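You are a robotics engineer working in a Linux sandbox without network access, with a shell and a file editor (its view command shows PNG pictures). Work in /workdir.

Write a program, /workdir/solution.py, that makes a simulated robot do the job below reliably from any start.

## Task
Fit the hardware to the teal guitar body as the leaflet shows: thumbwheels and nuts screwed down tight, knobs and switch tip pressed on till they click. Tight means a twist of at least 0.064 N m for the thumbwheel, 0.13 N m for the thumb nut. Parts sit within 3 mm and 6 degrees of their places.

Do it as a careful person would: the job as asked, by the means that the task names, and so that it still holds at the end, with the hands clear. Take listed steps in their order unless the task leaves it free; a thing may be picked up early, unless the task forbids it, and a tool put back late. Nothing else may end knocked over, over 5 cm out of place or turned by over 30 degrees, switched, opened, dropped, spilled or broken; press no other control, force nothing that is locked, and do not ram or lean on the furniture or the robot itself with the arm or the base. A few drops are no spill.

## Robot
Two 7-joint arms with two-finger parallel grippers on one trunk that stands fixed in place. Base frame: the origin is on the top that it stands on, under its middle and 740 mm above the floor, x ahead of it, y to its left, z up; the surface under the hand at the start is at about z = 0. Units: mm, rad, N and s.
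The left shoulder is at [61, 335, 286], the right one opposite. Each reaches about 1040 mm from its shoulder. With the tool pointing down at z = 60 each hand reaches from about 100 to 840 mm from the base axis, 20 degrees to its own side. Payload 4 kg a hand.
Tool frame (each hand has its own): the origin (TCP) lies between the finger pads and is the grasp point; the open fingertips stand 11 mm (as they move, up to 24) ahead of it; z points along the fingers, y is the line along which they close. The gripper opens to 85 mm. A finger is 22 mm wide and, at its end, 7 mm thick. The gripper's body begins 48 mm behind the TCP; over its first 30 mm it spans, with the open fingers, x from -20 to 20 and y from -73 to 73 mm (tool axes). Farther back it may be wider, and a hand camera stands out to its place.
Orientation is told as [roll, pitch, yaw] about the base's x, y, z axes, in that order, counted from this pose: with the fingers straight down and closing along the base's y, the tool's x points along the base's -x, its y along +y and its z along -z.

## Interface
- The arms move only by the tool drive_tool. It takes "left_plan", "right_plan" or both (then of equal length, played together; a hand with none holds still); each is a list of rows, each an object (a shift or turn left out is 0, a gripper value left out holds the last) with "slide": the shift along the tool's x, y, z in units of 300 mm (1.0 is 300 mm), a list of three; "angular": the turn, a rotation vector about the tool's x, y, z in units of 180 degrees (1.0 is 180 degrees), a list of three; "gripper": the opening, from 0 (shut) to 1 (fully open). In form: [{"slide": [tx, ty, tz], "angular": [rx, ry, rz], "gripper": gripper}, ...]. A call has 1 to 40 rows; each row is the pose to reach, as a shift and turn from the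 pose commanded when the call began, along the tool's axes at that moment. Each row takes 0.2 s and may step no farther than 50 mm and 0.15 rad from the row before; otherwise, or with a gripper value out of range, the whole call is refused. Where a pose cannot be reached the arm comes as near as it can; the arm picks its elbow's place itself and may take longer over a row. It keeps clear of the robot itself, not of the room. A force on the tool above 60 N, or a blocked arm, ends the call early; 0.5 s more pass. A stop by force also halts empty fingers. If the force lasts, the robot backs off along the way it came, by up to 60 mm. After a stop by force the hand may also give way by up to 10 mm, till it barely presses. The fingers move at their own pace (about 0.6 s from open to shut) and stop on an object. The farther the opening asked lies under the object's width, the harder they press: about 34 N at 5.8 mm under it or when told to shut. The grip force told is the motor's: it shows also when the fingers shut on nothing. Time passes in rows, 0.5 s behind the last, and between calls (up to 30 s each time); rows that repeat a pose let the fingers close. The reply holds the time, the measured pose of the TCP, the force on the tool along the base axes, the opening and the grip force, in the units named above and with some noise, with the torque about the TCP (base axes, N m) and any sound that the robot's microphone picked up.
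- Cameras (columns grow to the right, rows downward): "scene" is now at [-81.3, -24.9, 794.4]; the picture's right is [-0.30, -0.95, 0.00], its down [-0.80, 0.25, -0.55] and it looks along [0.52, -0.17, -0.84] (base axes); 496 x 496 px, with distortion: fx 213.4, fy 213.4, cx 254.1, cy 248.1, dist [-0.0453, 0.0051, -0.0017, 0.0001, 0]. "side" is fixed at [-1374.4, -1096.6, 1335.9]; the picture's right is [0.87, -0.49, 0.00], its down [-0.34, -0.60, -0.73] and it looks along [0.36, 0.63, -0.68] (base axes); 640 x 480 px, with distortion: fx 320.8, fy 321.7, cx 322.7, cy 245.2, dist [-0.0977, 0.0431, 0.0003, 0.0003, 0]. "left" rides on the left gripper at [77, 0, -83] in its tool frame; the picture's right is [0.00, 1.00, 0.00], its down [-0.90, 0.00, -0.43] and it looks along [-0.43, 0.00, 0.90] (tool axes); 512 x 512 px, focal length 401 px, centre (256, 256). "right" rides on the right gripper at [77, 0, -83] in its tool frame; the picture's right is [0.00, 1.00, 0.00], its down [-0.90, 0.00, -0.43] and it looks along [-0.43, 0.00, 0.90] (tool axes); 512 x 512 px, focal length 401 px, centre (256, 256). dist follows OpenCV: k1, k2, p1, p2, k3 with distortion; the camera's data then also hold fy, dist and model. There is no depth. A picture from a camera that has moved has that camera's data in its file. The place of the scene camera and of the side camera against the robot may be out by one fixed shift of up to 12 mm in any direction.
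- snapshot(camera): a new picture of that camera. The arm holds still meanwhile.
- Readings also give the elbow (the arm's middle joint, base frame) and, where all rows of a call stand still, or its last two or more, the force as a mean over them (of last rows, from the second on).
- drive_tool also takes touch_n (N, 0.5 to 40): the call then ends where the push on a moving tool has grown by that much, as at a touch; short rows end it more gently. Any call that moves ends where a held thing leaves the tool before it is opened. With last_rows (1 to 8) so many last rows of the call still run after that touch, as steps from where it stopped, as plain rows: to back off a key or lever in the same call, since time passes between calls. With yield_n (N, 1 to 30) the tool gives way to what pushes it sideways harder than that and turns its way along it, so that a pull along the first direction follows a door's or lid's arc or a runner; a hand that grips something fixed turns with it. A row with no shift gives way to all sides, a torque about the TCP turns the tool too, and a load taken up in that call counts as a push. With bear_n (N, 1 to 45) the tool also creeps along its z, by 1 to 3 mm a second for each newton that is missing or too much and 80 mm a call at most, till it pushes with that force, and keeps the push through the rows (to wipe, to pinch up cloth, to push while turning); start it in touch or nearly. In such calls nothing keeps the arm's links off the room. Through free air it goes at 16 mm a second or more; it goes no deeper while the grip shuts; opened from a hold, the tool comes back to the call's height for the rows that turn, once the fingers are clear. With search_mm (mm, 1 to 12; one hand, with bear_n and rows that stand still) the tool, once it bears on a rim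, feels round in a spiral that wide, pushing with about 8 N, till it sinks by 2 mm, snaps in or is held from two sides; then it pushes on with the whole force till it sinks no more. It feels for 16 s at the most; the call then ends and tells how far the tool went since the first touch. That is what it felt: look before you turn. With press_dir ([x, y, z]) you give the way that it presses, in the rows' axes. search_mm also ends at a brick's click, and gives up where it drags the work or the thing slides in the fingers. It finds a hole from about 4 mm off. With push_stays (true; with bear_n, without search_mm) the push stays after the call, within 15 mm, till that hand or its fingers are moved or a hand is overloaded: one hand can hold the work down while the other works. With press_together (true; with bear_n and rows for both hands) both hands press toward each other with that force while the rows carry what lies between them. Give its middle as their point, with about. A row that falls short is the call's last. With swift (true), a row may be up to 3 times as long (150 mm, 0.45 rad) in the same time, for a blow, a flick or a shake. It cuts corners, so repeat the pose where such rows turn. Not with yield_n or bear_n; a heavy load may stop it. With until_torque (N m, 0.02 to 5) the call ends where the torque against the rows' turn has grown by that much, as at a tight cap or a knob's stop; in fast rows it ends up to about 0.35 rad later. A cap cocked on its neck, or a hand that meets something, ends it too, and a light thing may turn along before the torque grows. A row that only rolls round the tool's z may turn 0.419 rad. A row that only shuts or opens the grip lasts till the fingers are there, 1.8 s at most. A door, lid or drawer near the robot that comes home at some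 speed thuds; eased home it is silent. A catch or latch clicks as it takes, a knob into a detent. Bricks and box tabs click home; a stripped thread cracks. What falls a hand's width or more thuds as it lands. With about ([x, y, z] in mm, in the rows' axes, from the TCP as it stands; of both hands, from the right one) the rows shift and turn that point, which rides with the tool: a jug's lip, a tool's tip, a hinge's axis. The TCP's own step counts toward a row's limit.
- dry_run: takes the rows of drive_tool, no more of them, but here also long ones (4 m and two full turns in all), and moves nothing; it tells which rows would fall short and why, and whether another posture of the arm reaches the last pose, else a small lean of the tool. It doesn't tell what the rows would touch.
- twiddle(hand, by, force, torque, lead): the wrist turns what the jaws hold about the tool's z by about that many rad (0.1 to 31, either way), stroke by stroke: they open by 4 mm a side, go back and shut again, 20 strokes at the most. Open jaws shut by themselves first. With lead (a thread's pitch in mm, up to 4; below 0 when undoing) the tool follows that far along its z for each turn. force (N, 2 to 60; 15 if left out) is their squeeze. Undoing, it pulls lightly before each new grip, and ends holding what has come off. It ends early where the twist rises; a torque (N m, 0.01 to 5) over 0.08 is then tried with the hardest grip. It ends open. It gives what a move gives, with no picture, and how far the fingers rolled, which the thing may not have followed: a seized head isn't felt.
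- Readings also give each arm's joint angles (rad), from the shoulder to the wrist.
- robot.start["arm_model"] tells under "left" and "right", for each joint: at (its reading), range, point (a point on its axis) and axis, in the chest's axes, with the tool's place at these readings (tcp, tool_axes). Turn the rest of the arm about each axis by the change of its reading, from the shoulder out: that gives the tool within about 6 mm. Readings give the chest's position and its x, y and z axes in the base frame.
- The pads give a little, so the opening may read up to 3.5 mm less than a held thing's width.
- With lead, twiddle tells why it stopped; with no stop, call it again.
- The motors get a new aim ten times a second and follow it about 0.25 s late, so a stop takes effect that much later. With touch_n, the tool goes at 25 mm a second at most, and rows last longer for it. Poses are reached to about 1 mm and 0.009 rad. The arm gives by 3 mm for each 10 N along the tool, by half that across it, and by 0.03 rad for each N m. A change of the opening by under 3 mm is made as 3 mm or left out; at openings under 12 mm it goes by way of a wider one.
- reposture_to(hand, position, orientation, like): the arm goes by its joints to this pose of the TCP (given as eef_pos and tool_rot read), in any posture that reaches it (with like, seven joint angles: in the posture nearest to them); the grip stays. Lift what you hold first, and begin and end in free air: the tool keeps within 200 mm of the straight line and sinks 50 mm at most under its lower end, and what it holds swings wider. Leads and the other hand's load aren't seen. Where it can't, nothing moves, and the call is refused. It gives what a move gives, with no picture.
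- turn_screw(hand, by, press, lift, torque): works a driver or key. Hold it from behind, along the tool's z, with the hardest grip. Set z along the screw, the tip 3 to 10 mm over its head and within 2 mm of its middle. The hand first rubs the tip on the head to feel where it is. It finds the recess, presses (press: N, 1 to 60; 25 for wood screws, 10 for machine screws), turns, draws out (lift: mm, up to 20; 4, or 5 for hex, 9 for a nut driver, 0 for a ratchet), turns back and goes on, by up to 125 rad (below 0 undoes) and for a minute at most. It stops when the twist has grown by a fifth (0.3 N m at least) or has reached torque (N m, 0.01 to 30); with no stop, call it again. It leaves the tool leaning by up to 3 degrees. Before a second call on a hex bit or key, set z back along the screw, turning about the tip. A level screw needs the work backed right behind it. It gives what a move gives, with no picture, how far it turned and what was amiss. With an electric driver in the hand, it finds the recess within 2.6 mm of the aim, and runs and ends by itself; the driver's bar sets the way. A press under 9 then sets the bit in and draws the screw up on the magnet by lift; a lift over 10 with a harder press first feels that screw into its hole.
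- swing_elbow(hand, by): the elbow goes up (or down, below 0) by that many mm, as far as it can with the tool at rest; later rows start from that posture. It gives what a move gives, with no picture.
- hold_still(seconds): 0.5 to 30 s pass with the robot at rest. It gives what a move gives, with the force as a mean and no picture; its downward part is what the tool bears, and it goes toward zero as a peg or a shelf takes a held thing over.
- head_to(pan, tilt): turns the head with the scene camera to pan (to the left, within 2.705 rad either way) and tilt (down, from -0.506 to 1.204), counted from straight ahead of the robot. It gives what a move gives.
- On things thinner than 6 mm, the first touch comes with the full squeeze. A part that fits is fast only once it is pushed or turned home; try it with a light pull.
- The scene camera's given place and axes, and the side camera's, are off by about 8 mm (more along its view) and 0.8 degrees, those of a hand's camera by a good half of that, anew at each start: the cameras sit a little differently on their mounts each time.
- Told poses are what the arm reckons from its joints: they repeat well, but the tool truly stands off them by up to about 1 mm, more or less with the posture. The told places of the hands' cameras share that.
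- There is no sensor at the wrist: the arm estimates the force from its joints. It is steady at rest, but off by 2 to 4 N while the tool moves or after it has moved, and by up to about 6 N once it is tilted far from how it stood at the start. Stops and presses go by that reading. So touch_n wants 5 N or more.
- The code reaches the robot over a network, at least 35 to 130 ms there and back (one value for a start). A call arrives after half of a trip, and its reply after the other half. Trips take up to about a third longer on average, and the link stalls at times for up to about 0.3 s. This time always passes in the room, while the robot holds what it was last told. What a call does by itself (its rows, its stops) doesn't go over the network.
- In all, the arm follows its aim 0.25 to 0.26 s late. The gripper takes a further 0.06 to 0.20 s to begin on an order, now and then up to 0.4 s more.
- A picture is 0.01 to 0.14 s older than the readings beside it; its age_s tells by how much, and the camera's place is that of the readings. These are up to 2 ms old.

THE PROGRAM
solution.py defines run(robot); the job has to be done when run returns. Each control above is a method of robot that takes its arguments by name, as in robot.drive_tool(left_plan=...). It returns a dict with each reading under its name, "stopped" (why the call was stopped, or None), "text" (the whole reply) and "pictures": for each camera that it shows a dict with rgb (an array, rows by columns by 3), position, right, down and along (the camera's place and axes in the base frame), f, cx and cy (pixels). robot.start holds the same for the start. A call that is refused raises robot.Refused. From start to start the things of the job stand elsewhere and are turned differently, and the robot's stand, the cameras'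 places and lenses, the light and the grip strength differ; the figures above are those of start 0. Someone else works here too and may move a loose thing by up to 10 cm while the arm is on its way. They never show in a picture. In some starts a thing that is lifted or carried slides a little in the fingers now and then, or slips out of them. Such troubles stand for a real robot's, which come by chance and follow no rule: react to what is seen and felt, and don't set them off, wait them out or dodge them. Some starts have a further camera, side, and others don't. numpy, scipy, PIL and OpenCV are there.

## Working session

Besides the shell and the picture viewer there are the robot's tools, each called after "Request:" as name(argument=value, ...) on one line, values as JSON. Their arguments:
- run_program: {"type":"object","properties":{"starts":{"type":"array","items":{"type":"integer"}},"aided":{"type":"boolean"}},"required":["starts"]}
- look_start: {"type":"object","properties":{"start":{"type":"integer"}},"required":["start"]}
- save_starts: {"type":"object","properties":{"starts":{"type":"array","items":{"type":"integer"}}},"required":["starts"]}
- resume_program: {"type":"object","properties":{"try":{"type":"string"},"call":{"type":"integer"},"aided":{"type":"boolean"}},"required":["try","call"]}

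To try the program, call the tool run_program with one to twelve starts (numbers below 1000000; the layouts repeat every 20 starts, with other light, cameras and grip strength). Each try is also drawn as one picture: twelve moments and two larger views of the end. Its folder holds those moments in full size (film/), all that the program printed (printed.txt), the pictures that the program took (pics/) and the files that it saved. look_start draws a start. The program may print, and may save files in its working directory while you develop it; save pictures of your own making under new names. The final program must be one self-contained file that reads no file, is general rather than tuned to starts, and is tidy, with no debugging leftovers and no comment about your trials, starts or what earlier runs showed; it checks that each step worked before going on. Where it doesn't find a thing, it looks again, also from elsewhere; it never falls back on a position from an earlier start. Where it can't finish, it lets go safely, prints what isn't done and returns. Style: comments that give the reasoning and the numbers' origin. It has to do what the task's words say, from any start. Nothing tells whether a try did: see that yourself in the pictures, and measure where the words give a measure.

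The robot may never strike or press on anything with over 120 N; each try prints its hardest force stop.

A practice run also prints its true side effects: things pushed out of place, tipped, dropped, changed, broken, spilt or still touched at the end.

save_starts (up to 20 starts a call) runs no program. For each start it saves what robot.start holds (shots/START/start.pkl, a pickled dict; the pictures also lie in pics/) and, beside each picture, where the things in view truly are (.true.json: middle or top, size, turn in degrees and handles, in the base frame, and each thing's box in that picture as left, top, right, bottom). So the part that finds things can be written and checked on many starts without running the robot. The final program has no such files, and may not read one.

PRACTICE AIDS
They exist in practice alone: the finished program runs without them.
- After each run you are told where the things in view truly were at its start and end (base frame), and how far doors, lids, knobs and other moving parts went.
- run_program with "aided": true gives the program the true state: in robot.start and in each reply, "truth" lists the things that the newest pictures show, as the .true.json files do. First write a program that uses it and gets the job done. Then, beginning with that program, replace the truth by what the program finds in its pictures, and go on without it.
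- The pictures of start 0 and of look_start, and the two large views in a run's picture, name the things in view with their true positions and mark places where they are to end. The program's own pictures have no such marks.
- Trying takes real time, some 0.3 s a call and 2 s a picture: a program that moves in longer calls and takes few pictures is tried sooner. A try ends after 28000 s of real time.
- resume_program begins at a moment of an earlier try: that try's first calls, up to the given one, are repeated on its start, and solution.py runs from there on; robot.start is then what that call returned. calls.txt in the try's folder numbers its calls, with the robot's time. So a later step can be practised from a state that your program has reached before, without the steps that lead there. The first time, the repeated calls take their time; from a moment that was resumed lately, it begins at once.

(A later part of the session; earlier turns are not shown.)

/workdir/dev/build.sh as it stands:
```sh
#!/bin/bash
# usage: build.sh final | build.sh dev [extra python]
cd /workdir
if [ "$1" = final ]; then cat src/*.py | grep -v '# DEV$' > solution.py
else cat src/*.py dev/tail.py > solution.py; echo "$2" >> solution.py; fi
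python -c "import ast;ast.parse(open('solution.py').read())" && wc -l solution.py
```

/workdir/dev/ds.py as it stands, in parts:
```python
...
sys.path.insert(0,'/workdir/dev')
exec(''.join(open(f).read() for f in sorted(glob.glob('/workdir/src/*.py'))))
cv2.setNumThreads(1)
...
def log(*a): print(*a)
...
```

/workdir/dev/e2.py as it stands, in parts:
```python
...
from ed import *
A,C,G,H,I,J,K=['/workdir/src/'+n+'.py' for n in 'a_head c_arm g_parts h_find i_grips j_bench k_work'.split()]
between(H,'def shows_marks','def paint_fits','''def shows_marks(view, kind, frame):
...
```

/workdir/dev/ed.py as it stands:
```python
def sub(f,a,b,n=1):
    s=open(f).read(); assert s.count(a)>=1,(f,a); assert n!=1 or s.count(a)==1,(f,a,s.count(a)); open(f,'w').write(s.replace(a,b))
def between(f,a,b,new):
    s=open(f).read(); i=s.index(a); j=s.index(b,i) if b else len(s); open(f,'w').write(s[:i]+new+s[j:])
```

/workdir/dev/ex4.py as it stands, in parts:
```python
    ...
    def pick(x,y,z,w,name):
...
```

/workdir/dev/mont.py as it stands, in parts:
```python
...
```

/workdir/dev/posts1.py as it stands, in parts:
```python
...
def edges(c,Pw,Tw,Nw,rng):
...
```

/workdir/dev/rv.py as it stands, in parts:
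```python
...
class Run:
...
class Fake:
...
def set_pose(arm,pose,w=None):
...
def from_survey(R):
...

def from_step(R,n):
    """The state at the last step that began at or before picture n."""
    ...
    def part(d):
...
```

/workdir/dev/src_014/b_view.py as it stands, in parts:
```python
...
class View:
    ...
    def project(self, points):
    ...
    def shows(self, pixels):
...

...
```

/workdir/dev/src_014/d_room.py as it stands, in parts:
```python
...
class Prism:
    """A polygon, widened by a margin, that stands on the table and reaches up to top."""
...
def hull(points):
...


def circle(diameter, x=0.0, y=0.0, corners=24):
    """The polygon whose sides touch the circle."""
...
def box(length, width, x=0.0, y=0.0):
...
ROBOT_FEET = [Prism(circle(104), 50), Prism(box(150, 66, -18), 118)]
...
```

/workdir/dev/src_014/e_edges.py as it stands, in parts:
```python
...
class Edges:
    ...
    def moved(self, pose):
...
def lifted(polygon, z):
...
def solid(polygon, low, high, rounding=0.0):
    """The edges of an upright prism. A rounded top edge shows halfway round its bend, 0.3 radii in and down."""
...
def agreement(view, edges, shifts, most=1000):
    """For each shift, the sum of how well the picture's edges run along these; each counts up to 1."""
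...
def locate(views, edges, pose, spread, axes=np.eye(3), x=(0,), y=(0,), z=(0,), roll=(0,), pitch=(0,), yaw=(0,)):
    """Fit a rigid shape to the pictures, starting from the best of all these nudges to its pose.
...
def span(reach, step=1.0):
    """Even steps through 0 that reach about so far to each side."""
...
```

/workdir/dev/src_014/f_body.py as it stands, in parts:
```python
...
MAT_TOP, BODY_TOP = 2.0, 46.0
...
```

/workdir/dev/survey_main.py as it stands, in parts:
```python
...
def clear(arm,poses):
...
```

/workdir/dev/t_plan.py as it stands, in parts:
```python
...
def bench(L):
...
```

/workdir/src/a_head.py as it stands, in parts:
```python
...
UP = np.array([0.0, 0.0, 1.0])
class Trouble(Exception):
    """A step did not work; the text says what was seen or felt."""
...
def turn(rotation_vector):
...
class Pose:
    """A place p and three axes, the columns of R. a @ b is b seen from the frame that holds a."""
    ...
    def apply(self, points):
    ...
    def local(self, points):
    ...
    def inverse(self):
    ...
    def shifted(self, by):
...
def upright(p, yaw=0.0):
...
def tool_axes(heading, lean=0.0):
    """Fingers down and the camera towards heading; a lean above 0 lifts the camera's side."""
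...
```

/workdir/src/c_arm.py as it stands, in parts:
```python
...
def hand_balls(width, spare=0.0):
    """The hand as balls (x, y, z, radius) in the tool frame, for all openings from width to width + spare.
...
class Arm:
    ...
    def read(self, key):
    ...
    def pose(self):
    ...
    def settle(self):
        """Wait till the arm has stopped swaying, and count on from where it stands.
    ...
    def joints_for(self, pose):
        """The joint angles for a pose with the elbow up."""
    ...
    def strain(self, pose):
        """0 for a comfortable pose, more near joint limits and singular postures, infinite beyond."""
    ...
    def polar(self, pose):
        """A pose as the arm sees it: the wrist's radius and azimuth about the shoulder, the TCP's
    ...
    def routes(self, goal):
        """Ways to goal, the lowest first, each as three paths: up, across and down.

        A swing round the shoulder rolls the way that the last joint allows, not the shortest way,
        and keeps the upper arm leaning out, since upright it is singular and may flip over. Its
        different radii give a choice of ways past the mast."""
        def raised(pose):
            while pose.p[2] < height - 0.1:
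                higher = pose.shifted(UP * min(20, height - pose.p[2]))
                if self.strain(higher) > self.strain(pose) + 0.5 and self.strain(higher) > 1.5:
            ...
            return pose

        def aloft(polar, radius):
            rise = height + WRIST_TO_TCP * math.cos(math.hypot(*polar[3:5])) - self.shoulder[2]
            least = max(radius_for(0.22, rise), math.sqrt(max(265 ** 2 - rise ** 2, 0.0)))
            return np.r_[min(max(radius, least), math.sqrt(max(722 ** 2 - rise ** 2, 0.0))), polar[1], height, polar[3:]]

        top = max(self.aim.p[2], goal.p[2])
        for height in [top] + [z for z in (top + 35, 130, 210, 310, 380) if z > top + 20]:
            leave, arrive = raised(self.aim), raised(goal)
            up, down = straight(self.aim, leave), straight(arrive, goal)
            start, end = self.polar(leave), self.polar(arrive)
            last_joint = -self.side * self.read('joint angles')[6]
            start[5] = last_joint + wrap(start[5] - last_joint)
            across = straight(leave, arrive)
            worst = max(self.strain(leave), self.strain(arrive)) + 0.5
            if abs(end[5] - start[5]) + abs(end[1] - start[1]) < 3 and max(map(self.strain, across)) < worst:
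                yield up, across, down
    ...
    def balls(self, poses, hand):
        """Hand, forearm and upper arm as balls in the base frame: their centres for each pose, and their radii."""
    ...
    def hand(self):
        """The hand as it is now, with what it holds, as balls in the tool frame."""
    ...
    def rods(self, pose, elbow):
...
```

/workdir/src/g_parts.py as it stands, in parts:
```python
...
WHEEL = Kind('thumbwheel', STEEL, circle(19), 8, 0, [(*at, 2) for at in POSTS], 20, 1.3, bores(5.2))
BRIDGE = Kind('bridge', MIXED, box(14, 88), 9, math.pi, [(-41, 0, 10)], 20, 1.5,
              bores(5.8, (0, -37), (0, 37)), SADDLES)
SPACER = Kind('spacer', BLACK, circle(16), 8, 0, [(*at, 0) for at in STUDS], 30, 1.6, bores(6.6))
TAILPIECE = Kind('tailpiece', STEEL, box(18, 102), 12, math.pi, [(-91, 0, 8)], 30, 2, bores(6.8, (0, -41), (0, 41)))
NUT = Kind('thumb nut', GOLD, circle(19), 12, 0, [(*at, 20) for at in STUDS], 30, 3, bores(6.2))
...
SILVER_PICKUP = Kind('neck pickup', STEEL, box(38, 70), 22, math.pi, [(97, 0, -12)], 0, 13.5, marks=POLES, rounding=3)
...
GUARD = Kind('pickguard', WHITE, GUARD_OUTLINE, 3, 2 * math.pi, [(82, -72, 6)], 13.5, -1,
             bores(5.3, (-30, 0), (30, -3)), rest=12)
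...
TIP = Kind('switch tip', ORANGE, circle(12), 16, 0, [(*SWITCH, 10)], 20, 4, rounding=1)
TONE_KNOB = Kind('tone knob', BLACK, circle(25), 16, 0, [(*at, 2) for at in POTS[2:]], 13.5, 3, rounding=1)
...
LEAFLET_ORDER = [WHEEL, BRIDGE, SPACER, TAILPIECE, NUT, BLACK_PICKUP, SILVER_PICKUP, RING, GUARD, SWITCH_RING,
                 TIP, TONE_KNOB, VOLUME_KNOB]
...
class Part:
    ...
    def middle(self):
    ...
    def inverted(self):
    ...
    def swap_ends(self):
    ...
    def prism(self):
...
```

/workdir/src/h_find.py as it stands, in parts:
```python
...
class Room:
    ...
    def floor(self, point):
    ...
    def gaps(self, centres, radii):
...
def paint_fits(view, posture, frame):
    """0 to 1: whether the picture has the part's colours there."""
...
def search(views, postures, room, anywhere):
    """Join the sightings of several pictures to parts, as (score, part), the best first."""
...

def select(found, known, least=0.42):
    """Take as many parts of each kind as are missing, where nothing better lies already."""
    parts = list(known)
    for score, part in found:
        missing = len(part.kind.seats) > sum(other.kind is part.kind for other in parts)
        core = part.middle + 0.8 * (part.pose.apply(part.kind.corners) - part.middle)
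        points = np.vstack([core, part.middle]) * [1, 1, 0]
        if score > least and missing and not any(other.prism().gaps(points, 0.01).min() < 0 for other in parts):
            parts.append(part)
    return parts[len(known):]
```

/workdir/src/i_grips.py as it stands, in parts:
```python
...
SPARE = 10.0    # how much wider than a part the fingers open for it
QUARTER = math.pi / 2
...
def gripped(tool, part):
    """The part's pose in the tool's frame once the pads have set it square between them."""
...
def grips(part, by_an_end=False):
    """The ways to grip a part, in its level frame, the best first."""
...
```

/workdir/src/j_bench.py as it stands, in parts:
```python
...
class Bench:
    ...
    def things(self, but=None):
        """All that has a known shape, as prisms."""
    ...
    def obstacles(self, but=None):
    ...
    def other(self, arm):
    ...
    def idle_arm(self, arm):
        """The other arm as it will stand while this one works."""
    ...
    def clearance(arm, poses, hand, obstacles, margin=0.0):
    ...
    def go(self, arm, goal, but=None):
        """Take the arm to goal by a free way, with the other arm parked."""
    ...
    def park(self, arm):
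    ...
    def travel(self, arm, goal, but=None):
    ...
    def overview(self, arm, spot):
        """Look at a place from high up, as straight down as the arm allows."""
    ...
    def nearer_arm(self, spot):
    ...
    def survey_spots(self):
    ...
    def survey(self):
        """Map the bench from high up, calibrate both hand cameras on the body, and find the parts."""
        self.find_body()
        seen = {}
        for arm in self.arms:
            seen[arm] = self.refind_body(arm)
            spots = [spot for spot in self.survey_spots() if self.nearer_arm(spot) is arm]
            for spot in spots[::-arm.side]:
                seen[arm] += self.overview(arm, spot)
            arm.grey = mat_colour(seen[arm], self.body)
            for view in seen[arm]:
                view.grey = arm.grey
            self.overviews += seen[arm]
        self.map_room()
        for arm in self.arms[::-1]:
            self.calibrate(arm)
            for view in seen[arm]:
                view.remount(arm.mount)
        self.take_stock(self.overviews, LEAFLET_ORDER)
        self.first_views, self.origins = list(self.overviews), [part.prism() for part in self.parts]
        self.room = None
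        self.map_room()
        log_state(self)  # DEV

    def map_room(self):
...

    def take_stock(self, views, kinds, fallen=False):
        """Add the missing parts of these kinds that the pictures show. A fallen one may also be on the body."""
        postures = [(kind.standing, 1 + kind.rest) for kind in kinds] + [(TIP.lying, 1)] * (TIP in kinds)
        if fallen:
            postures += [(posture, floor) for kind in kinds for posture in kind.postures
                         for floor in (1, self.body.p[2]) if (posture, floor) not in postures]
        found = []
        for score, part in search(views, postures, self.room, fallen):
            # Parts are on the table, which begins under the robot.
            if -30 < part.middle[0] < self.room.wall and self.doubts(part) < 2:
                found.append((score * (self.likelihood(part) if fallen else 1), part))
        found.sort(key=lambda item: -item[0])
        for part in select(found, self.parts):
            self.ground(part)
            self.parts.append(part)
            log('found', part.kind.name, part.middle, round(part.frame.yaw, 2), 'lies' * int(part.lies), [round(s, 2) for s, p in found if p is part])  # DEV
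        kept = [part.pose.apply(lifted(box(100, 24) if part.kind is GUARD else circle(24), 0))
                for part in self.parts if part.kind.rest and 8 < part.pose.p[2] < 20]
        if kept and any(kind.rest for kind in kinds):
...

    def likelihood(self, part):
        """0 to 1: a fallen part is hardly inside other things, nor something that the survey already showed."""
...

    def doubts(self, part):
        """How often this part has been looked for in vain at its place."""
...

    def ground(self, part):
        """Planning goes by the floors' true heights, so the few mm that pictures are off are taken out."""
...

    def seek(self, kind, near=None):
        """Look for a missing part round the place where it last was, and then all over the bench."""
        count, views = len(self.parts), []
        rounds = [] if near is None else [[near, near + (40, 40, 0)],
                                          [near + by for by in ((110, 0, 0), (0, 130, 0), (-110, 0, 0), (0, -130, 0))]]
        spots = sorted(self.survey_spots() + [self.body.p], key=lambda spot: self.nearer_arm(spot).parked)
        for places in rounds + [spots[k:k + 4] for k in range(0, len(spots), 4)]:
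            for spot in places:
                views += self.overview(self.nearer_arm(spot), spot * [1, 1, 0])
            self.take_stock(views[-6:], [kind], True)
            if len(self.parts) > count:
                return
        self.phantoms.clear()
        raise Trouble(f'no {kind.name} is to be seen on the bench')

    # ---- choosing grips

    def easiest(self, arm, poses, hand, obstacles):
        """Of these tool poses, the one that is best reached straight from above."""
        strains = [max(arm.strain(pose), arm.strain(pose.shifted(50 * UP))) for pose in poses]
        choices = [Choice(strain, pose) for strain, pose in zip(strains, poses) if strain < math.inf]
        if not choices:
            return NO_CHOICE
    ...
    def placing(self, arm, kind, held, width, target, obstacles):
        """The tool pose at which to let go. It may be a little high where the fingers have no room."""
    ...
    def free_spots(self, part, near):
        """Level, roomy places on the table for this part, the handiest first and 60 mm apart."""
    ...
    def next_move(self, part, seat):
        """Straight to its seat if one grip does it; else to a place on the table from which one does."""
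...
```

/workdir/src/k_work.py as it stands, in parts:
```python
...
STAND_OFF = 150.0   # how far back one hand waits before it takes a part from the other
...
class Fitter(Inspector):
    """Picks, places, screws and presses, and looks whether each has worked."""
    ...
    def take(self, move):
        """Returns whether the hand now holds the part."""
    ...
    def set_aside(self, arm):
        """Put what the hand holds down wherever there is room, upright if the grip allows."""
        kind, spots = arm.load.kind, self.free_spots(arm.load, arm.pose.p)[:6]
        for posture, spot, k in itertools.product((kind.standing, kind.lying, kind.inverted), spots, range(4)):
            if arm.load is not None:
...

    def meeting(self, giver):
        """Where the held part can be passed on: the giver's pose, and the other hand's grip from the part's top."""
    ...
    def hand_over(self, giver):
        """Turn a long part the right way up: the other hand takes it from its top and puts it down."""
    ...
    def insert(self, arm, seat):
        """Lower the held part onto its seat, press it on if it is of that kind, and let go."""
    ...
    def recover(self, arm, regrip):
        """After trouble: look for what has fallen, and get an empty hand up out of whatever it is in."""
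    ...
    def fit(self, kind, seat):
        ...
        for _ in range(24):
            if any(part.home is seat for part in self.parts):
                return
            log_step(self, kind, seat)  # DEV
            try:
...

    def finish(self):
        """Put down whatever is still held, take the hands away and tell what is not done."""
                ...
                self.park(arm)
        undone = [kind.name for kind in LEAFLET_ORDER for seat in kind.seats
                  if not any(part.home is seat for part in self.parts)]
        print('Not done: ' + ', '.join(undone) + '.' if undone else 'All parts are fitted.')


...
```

```bash
cd /workdir; cat > dev/t_fall.py <<'E'
import sys; sys.path.insert(0,'/workdir/dev')
from rv import *
import rv
R=Run('014_start17')
def joint(views,part):
    posture,frame=part.posture,part.frame
    pts=frame.apply(posture.edges.points)
    views=[v for v in views if v.shows(v.project(pts)).mean()>.6]
    f,m=locate(views,part.kind.edges.moved(posture.offset),frame,[1,1,.5,0,0,.05*bool(posture.period)]) if views else (frame,np.zeros(1))
    return m, np.array([paint_fits(v,posture,f) for v in views])
def test(step,kind,ns,drop=None):
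    b=from_step(R,step); b.overviews=list(b.first_views); b.room=None; b.phantoms=[]
    b.parts=[p for p in b.parts if p.kind is not kind or p.seat is not None]; b.map_room()
    t=time.process_time()
    views=[R[n] for n in ns]
    postures=[(p,f) for p in kind.postures for f in (1,b.body.p[2])]
    f=search(views,postures,b.room,True)
    print(kind.name,ns,'%.1fs'%(time.process_time()-t))
    k=0
    for s,p in f:
        if not select([(1,p)],b.parts) or not -30<p.middle[0]<b.room.wall or not b.likelihood(p): continue
        print('   %.2f %.2f'%(s,b.likelihood(p)),p.middle,'lies' if p.lies else 'inv' if p.inverted else '', *joint(views,p)); k+=1
        if k>4: break
test(66,SILVER_PICKUP,[46,47,48,49,50])
test(66,SILVER_PICKUP,[53,54,55,56,81,87])
test(206,TONE_KNOB,[202,203,204,205,206])
test(206,TONE_KNOB,[207,208,209,210,211])
test(206,TONE_KNOB,[212,213,214,215,216])
for kind in (WHEEL,SPACER,NUT,TONE_KNOB,BRIDGE,TAILPIECE,TIP): test(66,kind,list(range(56,66)))
E
python dev/t_fall.py
```

```text
neck pickup [46, 47, 48, 49, 50] 5.7s
   0.50 0.83 [493.19 -54.51  12.  ] inv [0.21 0.31 0.38] [1. 1. 1.]
   0.49 0.53 [539.18  49.22  12.  ] inv [0.38] [1.]
   0.45 0.89 [493.15 -24.68  12.  ] inv [0.29 0.29 0.34] [1. 1. 1.]
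   0.45 1.00 [421.59  77.36  56.5 ] inv [0.11 0.51 0.04 0.04] [0.89 1.   0.   0.03]
   0.42 0.84 [529.4  -69.44  20.  ] lies [0.27 0.28 0.45] [1. 1. 1.]
neck pickup [53, 54, 55, 56, 81, 87] 5.7s
   0.55 0.86 [ 485.92 -330.85   12.  ] inv [0.53 0.54 0.54 0.54] [1. 1. 1. 1.]
   0.55 0.84 [ 508.95 -313.6    20.  ] lies [0.25 0.53 0.52 0.53] [1. 1. 1. 1.]
   0.53 1.00 [ 490.61 -467.22   12.  ] inv [0.67 0.67 0.63 0.64] [1. 1. 1. 1.]
   0.49 0.46 [ 567.75 -111.58   20.  ] lies [0.54 0.25] [1. 1.]
   0.48 0.82 [ 499.67 -236.07   12.  ] inv [0.42 0.39 0.45 0.48 0.46] [1. 1. 1. 1. 1.]
tone knob [202, 203, 204, 205, 206] 3.1s
   0.47 0.92 [320.76 624.05   9.  ]  [0.62] [0.98]
   0.45 0.47 [336.13 607.74   9.  ]  [0.52] [1.]
   0.45 1.00 [219.56 261.48   9.  ]  [0.09 0.02 0.   0.09 0.64] [0. 0. 1. 0. 1.]
   0.44 1.00 [196.32 233.97   9.  ]  [0.29 0.62 0.   0.12 0.15] [1. 1. 0. 0. 0.]
   0.43 0.43 [263.34 606.46   9.  ]  [0.48] [1.]
tone knob [207, 208, 209, 210, 211] 3.0s
   0.56 0.46 [282.59 602.92   9.  ]  [0.32 0.46 0.45 0.45 0.53] [0.98 0.89 1.   1.   1.  ]
   0.55 0.44 [340.73 599.09   9.  ]  [0.55 0.24 0.35 0.36 0.31] [1.   1.   0.59 0.06 1.  ]
   0.51 0.35 [284.82 597.32   9.  ]  [0.25 0.44 0.38 0.42 0.52] [1.   0.51 0.92 0.83 1.  ]
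   0.49 0.60 [289.66 806.43  13.61] lies [0.68 0.15 0.47] [0.96 1.   1.  ]
   0.49 0.44 [403.92 602.51   9.  ]  [0.22 0.38 0.53 0.26 0.18] [0.  0.3 1.  0.  0. ]
tone knob [212, 213, 214, 215, 216] 2.8s
   0.52 0.24 [282.19 593.13   9.  ]  [0.54 0.32 0.31 0.49 0.44] [1.   0.06 0.72 1.   0.26]
   0.49 0.60 [272.11 616.06   9.  ]  [0.   0.   0.12 0.15 0.71] [0.   0.01 0.   0.   0.66]
   0.49 0.57 [262.44 803.61  13.61] lies [0.18 0.66 0.69] [0. 1. 1.]
   0.46 0.60 [262.05 867.78  13.61] lies [0.64 0.77] [0.75 0.7 ]
   0.44 0.60 [327.36 817.61  13.61] lies [0.   0.56] [0.   0.62]
thumbwheel [56, 57, 58, 59, 60, 61, 62, 63, 64, 65] 6.0s
   0.93 1.00 [349.16 492.68   5.  ]  [0.79 0.89 0.9  0.94 0.77 0.4 ] [1. 1. 1. 1. 1. 1.]
   0.85 1.00 [133.47 294.51   5.  ]  [0.84 0.83 0.83 0.75] [1. 1. 1. 1.]
   0.67 0.71 [526.89 300.03  10.58] lies [0.   0.15 0.69 0.52] [0.01 1.   1.   1.  ]
   0.55 0.43 [535.17 642.58  10.58] lies [0.65 0.28] [1. 1.]
   0.55 0.80 [524.93 278.06  10.58] lies [0.45 0.29 0.59] [1. 1. 1.]
spacer [56, 57, 58, 59, 60, 61, 62, 63, 64, 65] 5.0s
   0.85 1.00 [309.  425.8   5. ]  [0.82 0.72 0.66 0.64 0.72 0.78 0.57] [1. 1. 1. 1. 1. 1. 1.]
   0.79 1.00 [212.23 373.39   5.  ]  [0.71 0.71 0.71 0.79 0.6 ] [1. 1. 1. 1. 1.]
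   0.56 0.51 [263.15 800.13   9.07] lies [0.81 0.18] [1.  0.3]
   0.55 0.49 [274.59  58.12  49.5 ]  [0.61 0.41] [0. 1.]
   0.55 1.00 [313.64 432.79   5.  ]  [0.18 0.35 0.36 0.36 0.5  0.37 0.63] [1. 1. 1. 1. 1. 1. 1.]
thumb nut [56, 57, 58, 59, 60, 61, 62, 63, 64, 65] 3.8s
   0.92 1.00 [423.96 453.93   7.  ]  [0.84 0.89 0.91 0.92 0.86 0.9  0.55] [0.8  0.8  1.   0.8  1.   1.   0.78]
   0.91 1.00 [299.32 345.66   7.  ]  [0.8  0.91 0.88 0.81 0.88 0.87 0.52] [1. 1. 1. 1. 1. 1. 1.]
   0.42 1.00 [423.61 453.47  10.58] lies [0.29 0.37 0.46 0.29 0.3  0.34 0.44] [0.8 0.8 1.  0.8 1.  1.  0. ]
   0.17 1.00 [360.85 234.49  55.08] lies [0.   0.27 0.  ] [0.  0.8 0. ]
   0.14 1.00 [347.46 234.32  55.08] lies [0.   0.24 0.01] [0.  0.8 0. ]
tone knob [56, 57, 58, 59, 60, 61, 62, 63, 64, 65] 5.8s
   0.87 1.00 [587.07 350.91   9.  ]  [0.86 0.82 0.84 0.86] [1. 1. 1. 1.]
   0.85 1.00 [525.53 378.66   9.  ]  [0.84 0.75 0.75 0.75 0.71 0.62] [1.   0.99 1.   1.   1.   1.  ]
   0.65 0.64 [528.01 281.58  13.61] lies [0.36 0.42 0.72] [1.   1.   0.98]
   0.56 0.47 [528.01 262.2   13.61] lies [0.7  0.47 0.53] [0.96 0.15 0.72]
   0.50 0.53 [729.07 305.96  13.61] lies [0.   0.72] [1. 1.]
bridge [56, 57, 58, 59, 60, 61, 62, 63, 64, 65] 12.8s
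   0.83 1.00 [173.77 433.38   5.5 ]  [0.78 0.82 0.74 0.65 0.53 0.55] [1. 1. 1. 1. 1. 1.]
   0.75 0.53 [561.26 315.35   8.  ] lies [0.29 0.28 0.81 0.34] [1. 1. 1. 1.]
   0.71 0.46 [297.47 630.81   8.  ] lies [0.69 0.68 0.29 0.17] [1. 1. 1. 1.]
   0.71 0.50 [519.57 178.93   8.  ] lies [0.73 0.54] [1. 1.]
   0.71 0.50 [522.13 202.14   8.  ] lies [0.65 0.55 0.72] [1. 1. 1.]
tailpiece [56, 57, 58, 59, 60, 61, 62, 63, 64, 65] 7.9s
   0.89 1.00 [389.2  332.94   7.  ]  [0.81 0.8  0.82 0.9  0.18] [1. 1. 1. 1. 0.]
   0.67 0.29 [568.62 304.82  10.  ] lies [0.38 0.28 0.7 ] [1. 1. 1.]
   0.66 0.60 [523.64 182.99  10.  ] lies [0.46 0.68] [1. 1.]
   0.65 1.00 [392.18 335.27  10.  ] lies [0.6  0.56 0.56 0.36 0.22] [1.   1.   1.   1.   0.01]
   0.61 0.29 [574.73 644.5   10.  ] lies [0.65 0.32] [1. 1.]
switch tip [56, 57, 58, 59, 60, 61, 62, 63, 64, 65] 4.6s
   0.81 1.00 [467.03 389.84   7.05] lies [0.8  0.71 0.79 0.66 0.77 0.48] [1. 1. 1. 1. 1. 1.]
   0.62 1.00 [466.57 389.04   9.  ]  [0.51 0.63 0.39 0.48 0.44 0.49] [1. 1. 1. 1. 1. 1.]
   0.47 1.00 [475.09 398.66   7.05] lies [0.   0.02 0.   0.   0.   0.61] [0. 0. 0. 0. 0. 1.]
   0.34 1.00 [456.23 373.42   9.  ]  [0.   0.   0.04 0.04 0.05 0.39] [0. 0. 0. 0. 0. 1.]
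   0.19 0.45 [410.29 588.29   7.05] lies [0.27 0.43 0.14 0.29] [0.   0.   0.   0.44]
```

```bash
cd /workdir; cat > dev/e3.py <<'E'
import sys; sys.path.insert(0,'/workdir/dev')
from ed import *
A,C,G,H,I,J,K=['/workdir/src/'+n+'.py' for n in 'a_head c_arm g_parts h_find i_grips j_bench k_work'.split()]
sub(J,'''        self.take_stock(self.overviews, LEAFLET_ORDER)
''','''        postures = [(kind.standing, 1 + kind.rest) for kind in LEAFLET_ORDER] + [(TIP.lying, 1)]
        self.adopt(search(self.overviews, postures, self.room, False), 0.42)
''')
between(J,'    def take_stock(self','    def doubts(self, part):','''    def could_be(self, part):
        """Whether a part seen here is still missing, is on the table or the body, and is not where another is."""
        # The table begins under the robot.
        on_table = -30 < part.middle[0] < self.room.wall
        over_body = self.things()[0].gaps(part.middle[None] * [1, 1, 0], 1.0)[0] < 0
        core = part.middle + 0.8 * (part.pose.apply(part.kind.corners) - part.middle)
        points = np.vstack([core, part.middle]) * [1, 1, 0]
        return (on_table and over_body == (part.frame.p[2] > BODY_TOP / 2) and self.doubts(part) < 2
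                and len(part.kind.seats) > sum(other.kind is part.kind for other in self.parts)
                and not any(other.prism().gaps(points, 0.01).min() < 0 for other in self.parts
                            if other.seat is None or other.prism().top > part.frame.p[2] + 4))

    def adopt(self, found, least):
        """Take over the best of these (score, part). Returns whether there was any."""
        count = len(self.parts)
        for score, part in sorted(found, key=lambda item: -item[0]):
            if score > least and self.could_be(part):
                self.ground(part)
                self.parts.append(part)
                log('found', part.kind.name, part.middle, round(part.frame.yaw, 2), 'lies' * int(part.lies), 'inverted' * int(part.inverted), score)  # DEV
        kept = [part.pose.apply(lifted(box(100, 24) if part.kind is GUARD else circle(24), 0))
                for part in self.parts if part.kind.rest and 8 < part.frame.p[2] < 20]
        if kept and any(part.kind.rest for part in self.parts[count:]):
            self.plank = [Prism(hull(np.vstack(kept)), self.room.floor(kept[0].mean(0)) + GUARD.rest, 0.5)]
        return len(self.parts) > count

    def likelihood(self, part, views):
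        """0 to 1. A part looks right from all sides, is hardly inside other things, and is new since the survey."""
        posture, edges = part.posture, part.posture.edges.moved(part.frame)
        views = [view for view in views if view.shows(view.project(edges.points)).mean() > 0.6]
        if not views:
            return 0.0
        frame, match = locate(views, part.kind.edges.moved(posture.offset), part.frame,
                              [1, 1, 0.5, 0, 0, 0.05 * bool(posture.period)])
        part.pose = frame @ posture.offset
        score = np.median(match * [paint_fits(view, posture, frame) for view in views])
        crowded = min(thing.gaps(part.middle[None], 0.0)[0] for thing in ROBOT_FEET + [self.room]) < 0
        if all(np.linalg.norm(origin.middle - part.middle[:2]) > 10 for origin in self.origins):
            shifts = np.array(list(itertools.product(span(3, 1.5), span(3, 1.5), [0])))
            before = max(agreement(view, edges, shifts).max() for view in self.first_views) / len(edges.points)
            score *= 1 - max(0, before - 0.3)    # mere grain agrees by up to 0.3
        return score * (0.6 if crowded else 1) * (0.8 if len(views) < 2 else 1)

''')
between(J,'    def seek(self, kind, near=None):','    # ---- choosing grips','''    def seek(self, kind, near=None):
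        """Look for a missing part round the place where it last was, and then all over the bench."""
        postures = [(posture, floor) for posture in kind.postures for floor in (1, self.body.p[2])]
        postures += [(kind.standing, 1 + kind.rest)] * bool(kind.rest)
        spots = sorted(self.survey_spots() + [self.body.p], key=lambda spot: self.nearer_arm(spot).parked)
        rounds = [spots[k:k + 4] for k in range(0, len(spots), 4)]
        if near is not None:
            rounds[:0] = near + [(0, 0, 0), (40, 40, 0)], near + [(110, 0, 0), (0, 130, 0), (-110, 0, 0), (0, -130, 0)]
        views, guesses = [], []
        for places in rounds:
            new = [view for spot in places for view in self.overview(self.nearer_arm(spot), spot * [1, 1, 0])]
            views += new
            guesses += [part for _, part in search(new, postures, self.room, True) if self.could_be(part)][:10]
            found = [(self.likelihood(part, views), part) for part in guesses]
            log('seek', kind.name, [(round(float(s), 2), *p.middle.round().tolist()) for s, p in sorted(found, key=lambda i: -i[0])[:3]])  # DEV
            # Parts come to 0.65 and more, look-alikes to under 0.5; a doubtful one is tried only in the end.
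            if self.adopt(found, 0.33 if places is rounds[-1] else 0.55):
                return
        self.phantoms.clear()
        raise Trouble(f'no {kind.name} is to be seen on the bench')

''')
between(H,'''

def select(found''',None,'')
E
python dev/e3.py; tail -20 src/h_find.py; cat > dev/t_fall.py <<'E'
import sys; sys.path.insert(0,'/workdir/dev')
from rv import *
import ds
# regression: the survey's parts are found again
for name in ['014_start17','014_start13','014_start8','014_start19','014_start10','014_start5']:
    R=Run(name); b=from_survey(R); old=b.parts; b.parts=[]; b.room=None; b.origins=[]; b.map_room()
    ds.log=lambda *a:None
    b.adopt(search(b.overviews,[(kind.standing, 1 + kind.rest) for kind in LEAFLET_ORDER] + [(TIP.lying, 1)],b.room,False),.42)
    print(name,len(old),len(b.parts),max(min(np.linalg.norm(p.middle-q.middle) for q in b.parts if q.kind is p.kind) for p in old))
E
python dev/t_fall.py
```

```text
def search(views, postures, room, anywhere):
    """Join the sightings of several pictures to parts, as (score, part), the best first."""
    groups = []
    for number, view in enumerate(views):
        for score, posture, frame in sorted(sightings(view, postures, room, anywhere), key=lambda s: -s[0]):
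            group = next((g for g in groups if g[0] is posture and np.linalg.norm(g[1].p - frame.p) < 8), None)
            if group is None:
                groups.append([posture, frame, {number: score}])
            else:
                if score > max(group[2].values()):
                    group[1] = frame
                group[2].setdefault(number, score)
    found = []
    for posture, frame, scores in groups:
        # A part may be hidden in the other pictures, but a second sighting makes it surer.
        first, second = sorted([*scores.values(), 0], reverse=True)[:2]
        found.append((0.75 * first + 0.25 * max(second, first / 2), Part(posture.kind, frame @ posture.offset)))
    return sorted(found, key=lambda item: -item[0])
014_start17 19 19 2.0
014_start13 19 19 1.1815476200741404
014_start8 19 19 0.08339353626774552
014_start19 19 19 1.822790569833418Traceback (most recent call last):
  File "/workdir/dev/t_fall.py", line 6, in <module>
    R=Run(name); b=from_survey(R); old=b.parts; b.parts=[]; b.room=None; b.origins=[]; b.map_room()
                   ~~~~~~~~~~~^^^
  File "/workdir/dev/rv.py", line 61, in from_survey
    b=Fitter(Fake); s=R.state; b.body=Pose(*s['body']); b.parts=[Part(KINDS[k],Pose(p,Rm)) for k,p,Rm in s['parts']]
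                                            ~^^^^^^^^
TypeError: 'NoneType' object is not subscriptable
```

```bash
cd /workdir; cat > dev/e4.py <<'E'
import sys; sys.path.insert(0,'/workdir/dev')
from ed import *
A,C,G,H,I,J,K=['/workdir/src/'+n+'.py' for n in 'a_head c_arm g_parts h_find i_grips j_bench k_work'.split()]
between(J,'    def could_be(self, part):','    def adopt(','''    def free_seats(self, kind):
        return [seat for seat in kind.seats if not any(part.home is seat for part in self.parts)]

    def could_be(self, part):
        """Whether a part seen here is still missing, is on the table or the body, and is not where another is."""
        kind, middle = part.kind, part.middle
        # The table begins under the robot.
        on_table = -30 < middle[0] < self.room.wall
        over_body = self.things()[0].gaps(middle[None] * [1, 1, 0], 1.0)[0] < 0
        # Parts are laid out apart; later they may have fallen against each other, or onto their seat.
        core = middle + (0.3 if self.origins else 0.8) * (part.pose.apply(kind.corners) - middle)
        taken = any(other.prism().gaps(np.vstack([core, middle]) * [1, 1, 0], 0.01).min() < 0 for other in self.parts)
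        on_seat = any(np.linalg.norm((self.body.local(middle) - seat.p)[:2]) < 5 for seat in self.free_seats(kind))
        return (on_table and over_body == (middle[2] > 30) and (on_seat or not taken) and self.doubts(part) < 2
                and len(kind.seats) > sum(other.kind is kind for other in self.parts))

''')
sub(J,'''        views, guesses = [], []
''','''        views, guesses = [], [Part(kind, self.body @ seat) for seat in self.free_seats(kind)]
''')
sub(K,'''            if any(part.home is seat for part in self.parts):
                return
''','''            if seat not in self.free_seats(kind):
                return
''')
sub(K,'''        undone = [kind.name for kind in LEAFLET_ORDER for seat in kind.seats
                  if not any(part.home is seat for part in self.parts)]
''','''        undone = [kind.name for kind in LEAFLET_ORDER for _ in self.free_seats(kind)]
''')
E
python dev/e4.py
cat > dev/t_hand.py <<'E'
import sys; sys.path.insert(0,'/workdir/dev')
from rv import *
for name in ['014_start13','014_start19']:
  R=Run(name)
  for kind in (BRIDGE,TAILPIECE,SILVER_PICKUP,GUARD):
    for posture in (kind.lying,kind.inverted):
      if posture not in kind.postures: continue
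      b=from_survey(R); part=next(p for p in b.parts if p.kind is kind)
      part.pose=upright([*part.middle[:2],2],part.frame.yaw)@posture.offset
      t=time.process_time(); m=b.next_move(part,kind.seats[0])
      if not m: print(kind.name,'no move'); continue
      g=m.arm; set_pose(g,m.pick,m.width); g.load=part; g.held=gripped(m.pick,part); g.holding=m.width; set_pose(g,m.pick.shifted(UP*36)); g.parked=False
      pose,grip=b.meeting(g); tk=b.other(g); pick=pose@g.held@grip.tool
      mine,theirs=hand_balls(g.width,SPARE),hand_balls(grip.width,SPARE)
      gap=(np.linalg.norm(pick.apply(theirs[:,:3])[:,None]-pose.apply(mine[:,:3]),axis=-1)-theirs[:,3:]-mine[:,3]).min()
      print(kind.name,'lies' if part.lies else 'inv',g.name,'cost %.1f'%m.cost,'at',pose.p,'z',pose.R[:,2],pick.R[:,2],'grip %.1f gap %.0f'%(grip.cost,gap),np.round(g.joints_for(pose),1),np.round(tk.joints_for(pick),1),'%.1fs'%(time.process_time()-t))
      b.go(g,pose); part.pose=pose@g.held; b.travel(tk,pick@Pose(-UP*STAND_OFF)); set_pose(tk,pick,grip.width); tk.load=part; tk.held=gripped(pick,part); tk.holding=grip.width; g.load=None
      set_pose(g,pose@Pose(-UP*STAND_OFF)); b.park(g); assert g.parked
      spot=b.free_spots(part,tk.pose.p)[0]
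      for k in range(4):
          c,p=b.placing(tk,kind,tk.held,grip.width,upright(spot,k*QUARTER),b.obstacles())
          if p: b.go(tk,p.shifted(UP*40)); break
      else: print('no place')
E
python dev/t_hand.py
```

```text
bridge lies right cost 0.3 at [400.   0. 220.] z [-0.5   0.5  -0.71] [-0.15 -0.85 -0.5 ] grip 0.0 gap 16 [ 0.3  0.7  0.   1.5 -0.7  1.4 -0.1] [ 0.1  0.4  0.   2.2 -1.3  1.1  0.4] 0.4s
bridge inv right cost 0.3 at [ 450. -150.  330.] z [ 0.38  0.92 -0.  ] [-0.38 -0.92  0.  ] grip 0.0 gap 23 [-0.4  0.6  0.   2.4 -1.6  1.6 -1. ] [ 0.3  0.9  0.   1.3 -1.5  1.6  1.4] 0.5s
no place
tailpiece lies left cost 0.4 at [400.   0. 220.] z [ 0.92  0.38 -0.  ] [-0.27  0.65 -0.71] grip 0.0 gap 14 [ 1.4  1.   0.   1.8  1.3  1.7 -0.5] [ 0.3  0.5  0.   1.7 -0.9  1.2 -1.1] 0.5s
no place
neck pickup lies right cost 0.3 at [400.   0. 220.] z [-0.5   0.5  -0.71] [ 0.84  0.07 -0.54] grip 1.1 gap 19 [ 0.3  0.7  0.   1.5 -0.7  1.4  1.1] [ 1.5  0.5  0.   2.   1.3  1.1 -0.4] 0.4s
neck pickup inv right cost 0.3 at [ 450. -150.  330.] z [ 0.38  0.92 -0.  ] [-0.38 -0.92  0.  ] grip 0.0 gap 22 [-0.4  0.6  0.   2.4 -1.6  1.6 -1. ] [ 0.3  0.9  0.   1.3 -1.5  1.6  1.4] 0.5s
no place
pickguard inv right cost 2.0 at [ 450. -150.  330.] z [ 0.  1. -0.] [-0. -1.  0.] grip 1.0 gap 26 [-0.3  0.7  0.   2.  -1.3  1.7 -0.1] [ 0.3  0.6  0.   2.  -1.9  1.4 -0.1] 0.5s
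no place
bridge lies right cost 3.7 at [400.   0. 220.] z [ 0.  1. -0.] [-0. -0. -1.] grip 0.0 gap 21 [ 0.1  0.9  0.   2.2 -1.6  1.6 -1.6] [ 0.7  0.3  0.   1.7 -0.   1.1 -0.1] 0.5s
   no way right [400.   0. 220.]Traceback (most recent call last):
  File "/workdir/dev/t_hand.py", line 17, in <module>
    b.go(g,pose); part.pose=pose@g.held; b.travel(tk,pick@Pose(-UP*STAND_OFF)); set_pose(tk,pick,grip.width); tk.load=part; tk.held=gripped(pick,part); tk.holding=grip.width; g.load=None
    ~~~~^^^^^^^^
  File "<string>", line 1389, in go
  File "<string>", line 1421, in travel
ds.Trouble: the right arm has no free way to [400.   0. 220.]
```

```bash
cd /workdir; cat > dev/t_hand2.py <<'E'
import sys; sys.path.insert(0,'/workdir/dev')
from rv import *
R=Run('014_start19'); kind=BRIDGE; posture=kind.lying
b=from_survey(R); part=next(p for p in b.parts if p.kind is kind)
part.pose=upright([*part.middle[:2],2],part.frame.yaw)@posture.offset
m=b.next_move(part,kind.seats[0]); g=m.arm; set_pose(g,m.pick,m.width); g.load=part; g.held=gripped(m.pick,part); g.holding=m.width; set_pose(g,m.pick.shifted(UP*36)); g.parked=False
pose,grip=b.meeting(g); print(m.pick.p,np.round(g.joints_for(m.pick),1),g.polar(g.aim),g.polar(pose))
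o=b.other(g); obs=b.obstacles()+o.rods(o.pose,o.read('elbow'))
for k,(u,a,d) in enumerate(g.routes(pose)):
    c,r=g.balls(a,g.hand()); gs=[x.gaps(c,r).min() for x in obs]; i=int(np.argmin(gs))
    print(k,round(a[len(a)//2].p[2]),b.clearance(g,u+d,g.hand(),obs).min().round(),round(gs[i]),type(obs[i]).__name__,i,len(obs),max(map(g.strain,a)))
R=Run('014_start13'); b=from_survey(R); part=next(p for p in b.parts if p.kind is kind); tk=b.arms[0]; tk.load=part
grip=grips(Part(kind,Pose()),True)[0]; tk.held=grip.tool.inverse()
for spot in b.free_spots(part,np.array([450,-150,330]))[:6]:
    print(spot,[round(b.placing(tk,kind,tk.held,14,upright(spot,k*QUARTER),b.obstacles()).cost,1) for k in range(4)])
E
python dev/t_hand2.py
```

```text
[118.06 436.59  29.67] [ 1.3  1.4  0.   0.4 -0.6  1.3  1.6] [718.18   1.27  65.67   0.59  -0.11   1.39] [340.65   0.06 220.     1.57  -0.1   -3.2 ]
0 220 17.0 -14 Rod 50 53 0.8496263100180307
1 220 17.0 -77 Rod 50 53 0.8496263100180307
2 220 17.0 -157 Room 47 53 inf
3 220 17.0 -77 Rod 50 53 0.8496263100180307
4 220 17.0 -77 Rod 50 53 0.8496263100180307
5 220 17.0 -77 Rod 50 53 0.8496263100180307
6 255 17.0 -37 Rod 50 53 0.8496263100180307
7 255 17.0 -76 Rod 50 53 0.8496263100180307
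8 255 17.0 -157 Room 47 53 inf
9 255 17.0 -76 Rod 50 53 0.8496263100180307
10 255 17.0 -75 Rod 50 53 0.8496263100180307
11 255 17.0 -77 Rod 50 53 0.8496263100180307
12 310 17.0 -75 Rod 50 53 0.8496263100180307
13 310 17.0 -77 Rod 50 53 0.8496263100180307
14 310 17.0 -157 Room 47 53 inf
15 310 17.0 -77 Rod 50 53 0.8496263100180307
16 310 17.0 -77 Rod 50 53 0.8496263100180307
17 310 17.0 -76 Rod 50 53 0.8618826575640399
18 380 17.0 -79 Rod 50 53 0.8496263100180307
19 380 17.0 -79 Rod 50 53 0.8496263100180307
20 380 17.0 -154 Room 47 53 inf
21 380 17.0 -79 Rod 50 53 0.8496263100180307
22 380 17.0 -79 Rod 50 53 0.8496263100180307
23 380 17.0 -79 Rod 50 53 1.0945959957202676
[ 360.   -470.71    2.  ] [inf, inf, inf, inf]
[ 300.   -470.71    2.  ] [inf, inf, inf, inf]
[ 636.   -494.71    0.  ] [inf, inf, inf, inf]
[312.   117.29   2.  ] [0.4, 0.4, 0.4, 0.4]
[ 252.   -518.71    2.  ] [inf, inf, inf, inf]
[ 396.   -518.71    2.  ] [inf, inf, inf, inf]
```

```bash
cd /workdir; cat > dev/e5.py <<'E'
import sys; sys.path.insert(0,'/workdir/dev')
from ed import *
A,C,G,H,I,J,K=['/workdir/src/'+n+'.py' for n in 'a_head c_arm g_parts h_find i_grips j_bench k_work'.split()]
sub(C,'''        for height in [top] + [z for z in (top + 35, 130, 210, 310, 380) if z > top + 20]:
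''','''        heights = [top] + [z for z in (top + 35, 130, 210, 310, 380) if z > top + 20]
        # The last resort is a way that passes under the other arm.
        for height in heights + [z for z in (210, 130, 95) if z < top - 20]:
''')
sub(C,'''"""Ways to goal, the lowest first, each as three paths: up, across and down.''','''"""Ways to goal, the shortest first, each as three paths: up, across and down.''')
sub(K,'''self.free_spots(arm.load, arm.pose.p)[:6]
''','''self.free_spots(arm.load, (arm.pose.p + arm.shoulder) / 2)
''')
E
python dev/e5.py; sed -i 's/spot=b.free_spots(part,tk.pose.p)\[0\]/spots=b.free_spots(part,(tk.pose.p+tk.shoulder)\/2)/; s/for k in range(4):/for spot,k in itertools.product(spots,range(4)):/' dev/t_hand.py; python dev/t_hand.py
cat >> dev/tail.py <<'E'

def drill(f, kind, how, rng):
    """Dev only: let a part fall, or mislead the program about which way up it is; then let it stand the part up again."""
    seat = kind.seats[0]
    log('=== drill', kind.name, how)
    for _ in range(4):
        loose = [p for p in f.parts if p.kind is kind and p.seat is None]
        move = f.next_move(loose[0], seat)
        if how == 'lie':
            loose[0].swap_ends(); move = f.next_move(loose[0], seat); marks, kind.marks = kind.marks, np.zeros((0, 2)); edges = kind.edges
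            kind.edges = edges + edges.moved(kind.inverted.offset)[len(solid(kind.outline, 0, kind.height).points):]
            try: ok = f.take(move)
            finally:
                kind.marks, kind.edges = marks, edges
                if not move.arm.load: loose[0].swap_ends()
        else: ok = f.take(move)
        if ok: break
    arm = move.arm
    if how == 'lie': f.hand_over(arm)
    else:
        spots = f.free_spots(arm.load, arm.pose.p)[:8] if how != 'body' else [f.body.apply([rng.uniform(-120, 100), rng.uniform(-70, 70), 0]) for _ in range(8)]
        poses = [Pose(s + UP * rng.uniform(90, 130), tool_axes(rng.uniform(0, 6.28), rng.uniform(-.3, .6)) @ turn([rng.choice([-1, 1]) * rng.uniform(.7, 1.5), 0, 0])) for s in spots for _ in range(40)]
        poses = [p for p in poses if arm.strain(p) < 1 and f.clearance(arm, [p], arm.hand(), f.obstacles() + f.idle_arm(arm), 15)[0] > 0]
        for p in poses:
            with contextlib.suppress(Trouble):
                f.go(arm, p); break
        arm.grip(arm.width + 25); arm.grip(0); arm.settle(); log('dropped at', arm.pose.p)
        f.recover(arm, False)
    done = []
    def insert(arm, seat):
        part = arm.load; f.set_aside(arm); log('drill done', kind.name, part.middle); print('drill done', kind.name, part.middle.round()); part.home = seat; done.append(part)
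    def next_move(part, seat):
        return Fitter.next_move(f, part, seat)
    f.insert = insert
    keep = [p for p in f.parts if p.kind is kind and any(np.linalg.norm(o.middle - p.middle[:2]) < 3 for o in f.origins)]
    for p in keep: p.seat = f.body.inverse() @ p.pose
    try: f.fit(kind, seat)
    finally:
        del f.insert
        for p in done: p.home = None
        for p in keep: p.seat = None

def drills(f, plans):
    key = int(abs(f.robot.start['left_eef_pos'][0]) * 10 + abs(f.robot.start['right_eef_pos'][1]) * 1000)
    rng = np.random.default_rng(key)
    for kind, how in plans:
        try: drill(f, kind, how, rng)
        except Exception as trouble:
            print('drill failed', kind.name, trouble); log('DRILL FAILED', traceback.format_exc()); f.finish()
    return []
E
dev/build.sh dev "def only(f): return drills(f, [(BRIDGE,'lie'),(SILVER_PICKUP,'drop'),(TAILPIECE,'drop'),(BLACK_PICKUP,'lie'),(GUARD,'drop'),(BRIDGE,'drop'),(TONE_KNOB,'drop'),(WHEEL,'body')])"
```

```text
bridge lies right cost 0.3 at [400.   0. 220.] z [-0.5   0.5  -0.71] [-0.15 -0.85 -0.5 ] grip 0.0 gap 16 [ 0.3  0.7  0.   1.5 -0.7  1.4 -0.1] [ 0.1  0.4  0.   2.2 -1.3  1.1  0.4] 0.4s
bridge inv right cost 0.3 at [ 450. -150.  330.] z [ 0.38  0.92 -0.  ] [-0.38 -0.92  0.  ] grip 0.0 gap 23 [-0.4  0.6  0.   2.4 -1.6  1.6 -1. ] [ 0.3  0.9  0.   1.3 -1.5  1.6  1.4] 0.5s
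tailpiece lies left cost 0.4 at [400.   0. 220.] z [ 0.92  0.38 -0.  ] [-0.27  0.65 -0.71] grip 0.0 gap 14 [ 1.4  1.   0.   1.8  1.3  1.7 -0.5] [ 0.3  0.5  0.   1.7 -0.9  1.2 -1.1] 0.5s
neck pickup lies right cost 0.3 at [400.   0. 220.] z [-0.5   0.5  -0.71] [ 0.84  0.07 -0.54] grip 1.1 gap 19 [ 0.3  0.7  0.   1.5 -0.7  1.4  1.1] [ 1.5  0.5  0.   2.   1.3  1.1 -0.4] 0.4s
neck pickup inv right cost 0.3 at [ 450. -150.  330.] z [ 0.38  0.92 -0.  ] [-0.38 -0.92  0.  ] grip 0.0 gap 22 [-0.4  0.6  0.   2.4 -1.6  1.6 -1. ] [ 0.3  0.9  0.   1.3 -1.5  1.6  1.4] 0.5s
pickguard inv right cost 2.0 at [ 450. -150.  330.] z [ 0.  1. -0.] [-0. -1.  0.] grip 1.0 gap 26 [-0.3  0.7  0.   2.  -1.3  1.7 -0.1] [ 0.3  0.6  0.   2.  -1.9  1.4 -0.1] 0.5s
bridge lies right cost 3.7 at [400.   0. 220.] z [ 0.  1. -0.] [-0. -0. -1.] grip 0.0 gap 21 [ 0.1  0.9  0.   2.2 -1.6  1.6 -1.6] [ 0.7  0.3  0.   1.7 -0.   1.1 -0.1] 0.4s
   no way right [400.   0. 220.]
2345 solution.py
Traceback (most recent call last):
  File "/workdir/dev/t_hand.py", line 17, in <module>
    b.go(g,pose); part.pose=pose@g.held; b.travel(tk,pick@Pose(-UP*STAND_OFF)); set_pose(tk,pick,grip.width); tk.load=part; tk.held=gripped(pick,part); tk.holding=grip.width; g.load=None
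    ~~~~^^^^^^^^
  File "<string>", line 1391, in go
  File "<string>", line 1423, in travel
ds.Trouble: the right arm has no free way to [400.   0. 220.]
```

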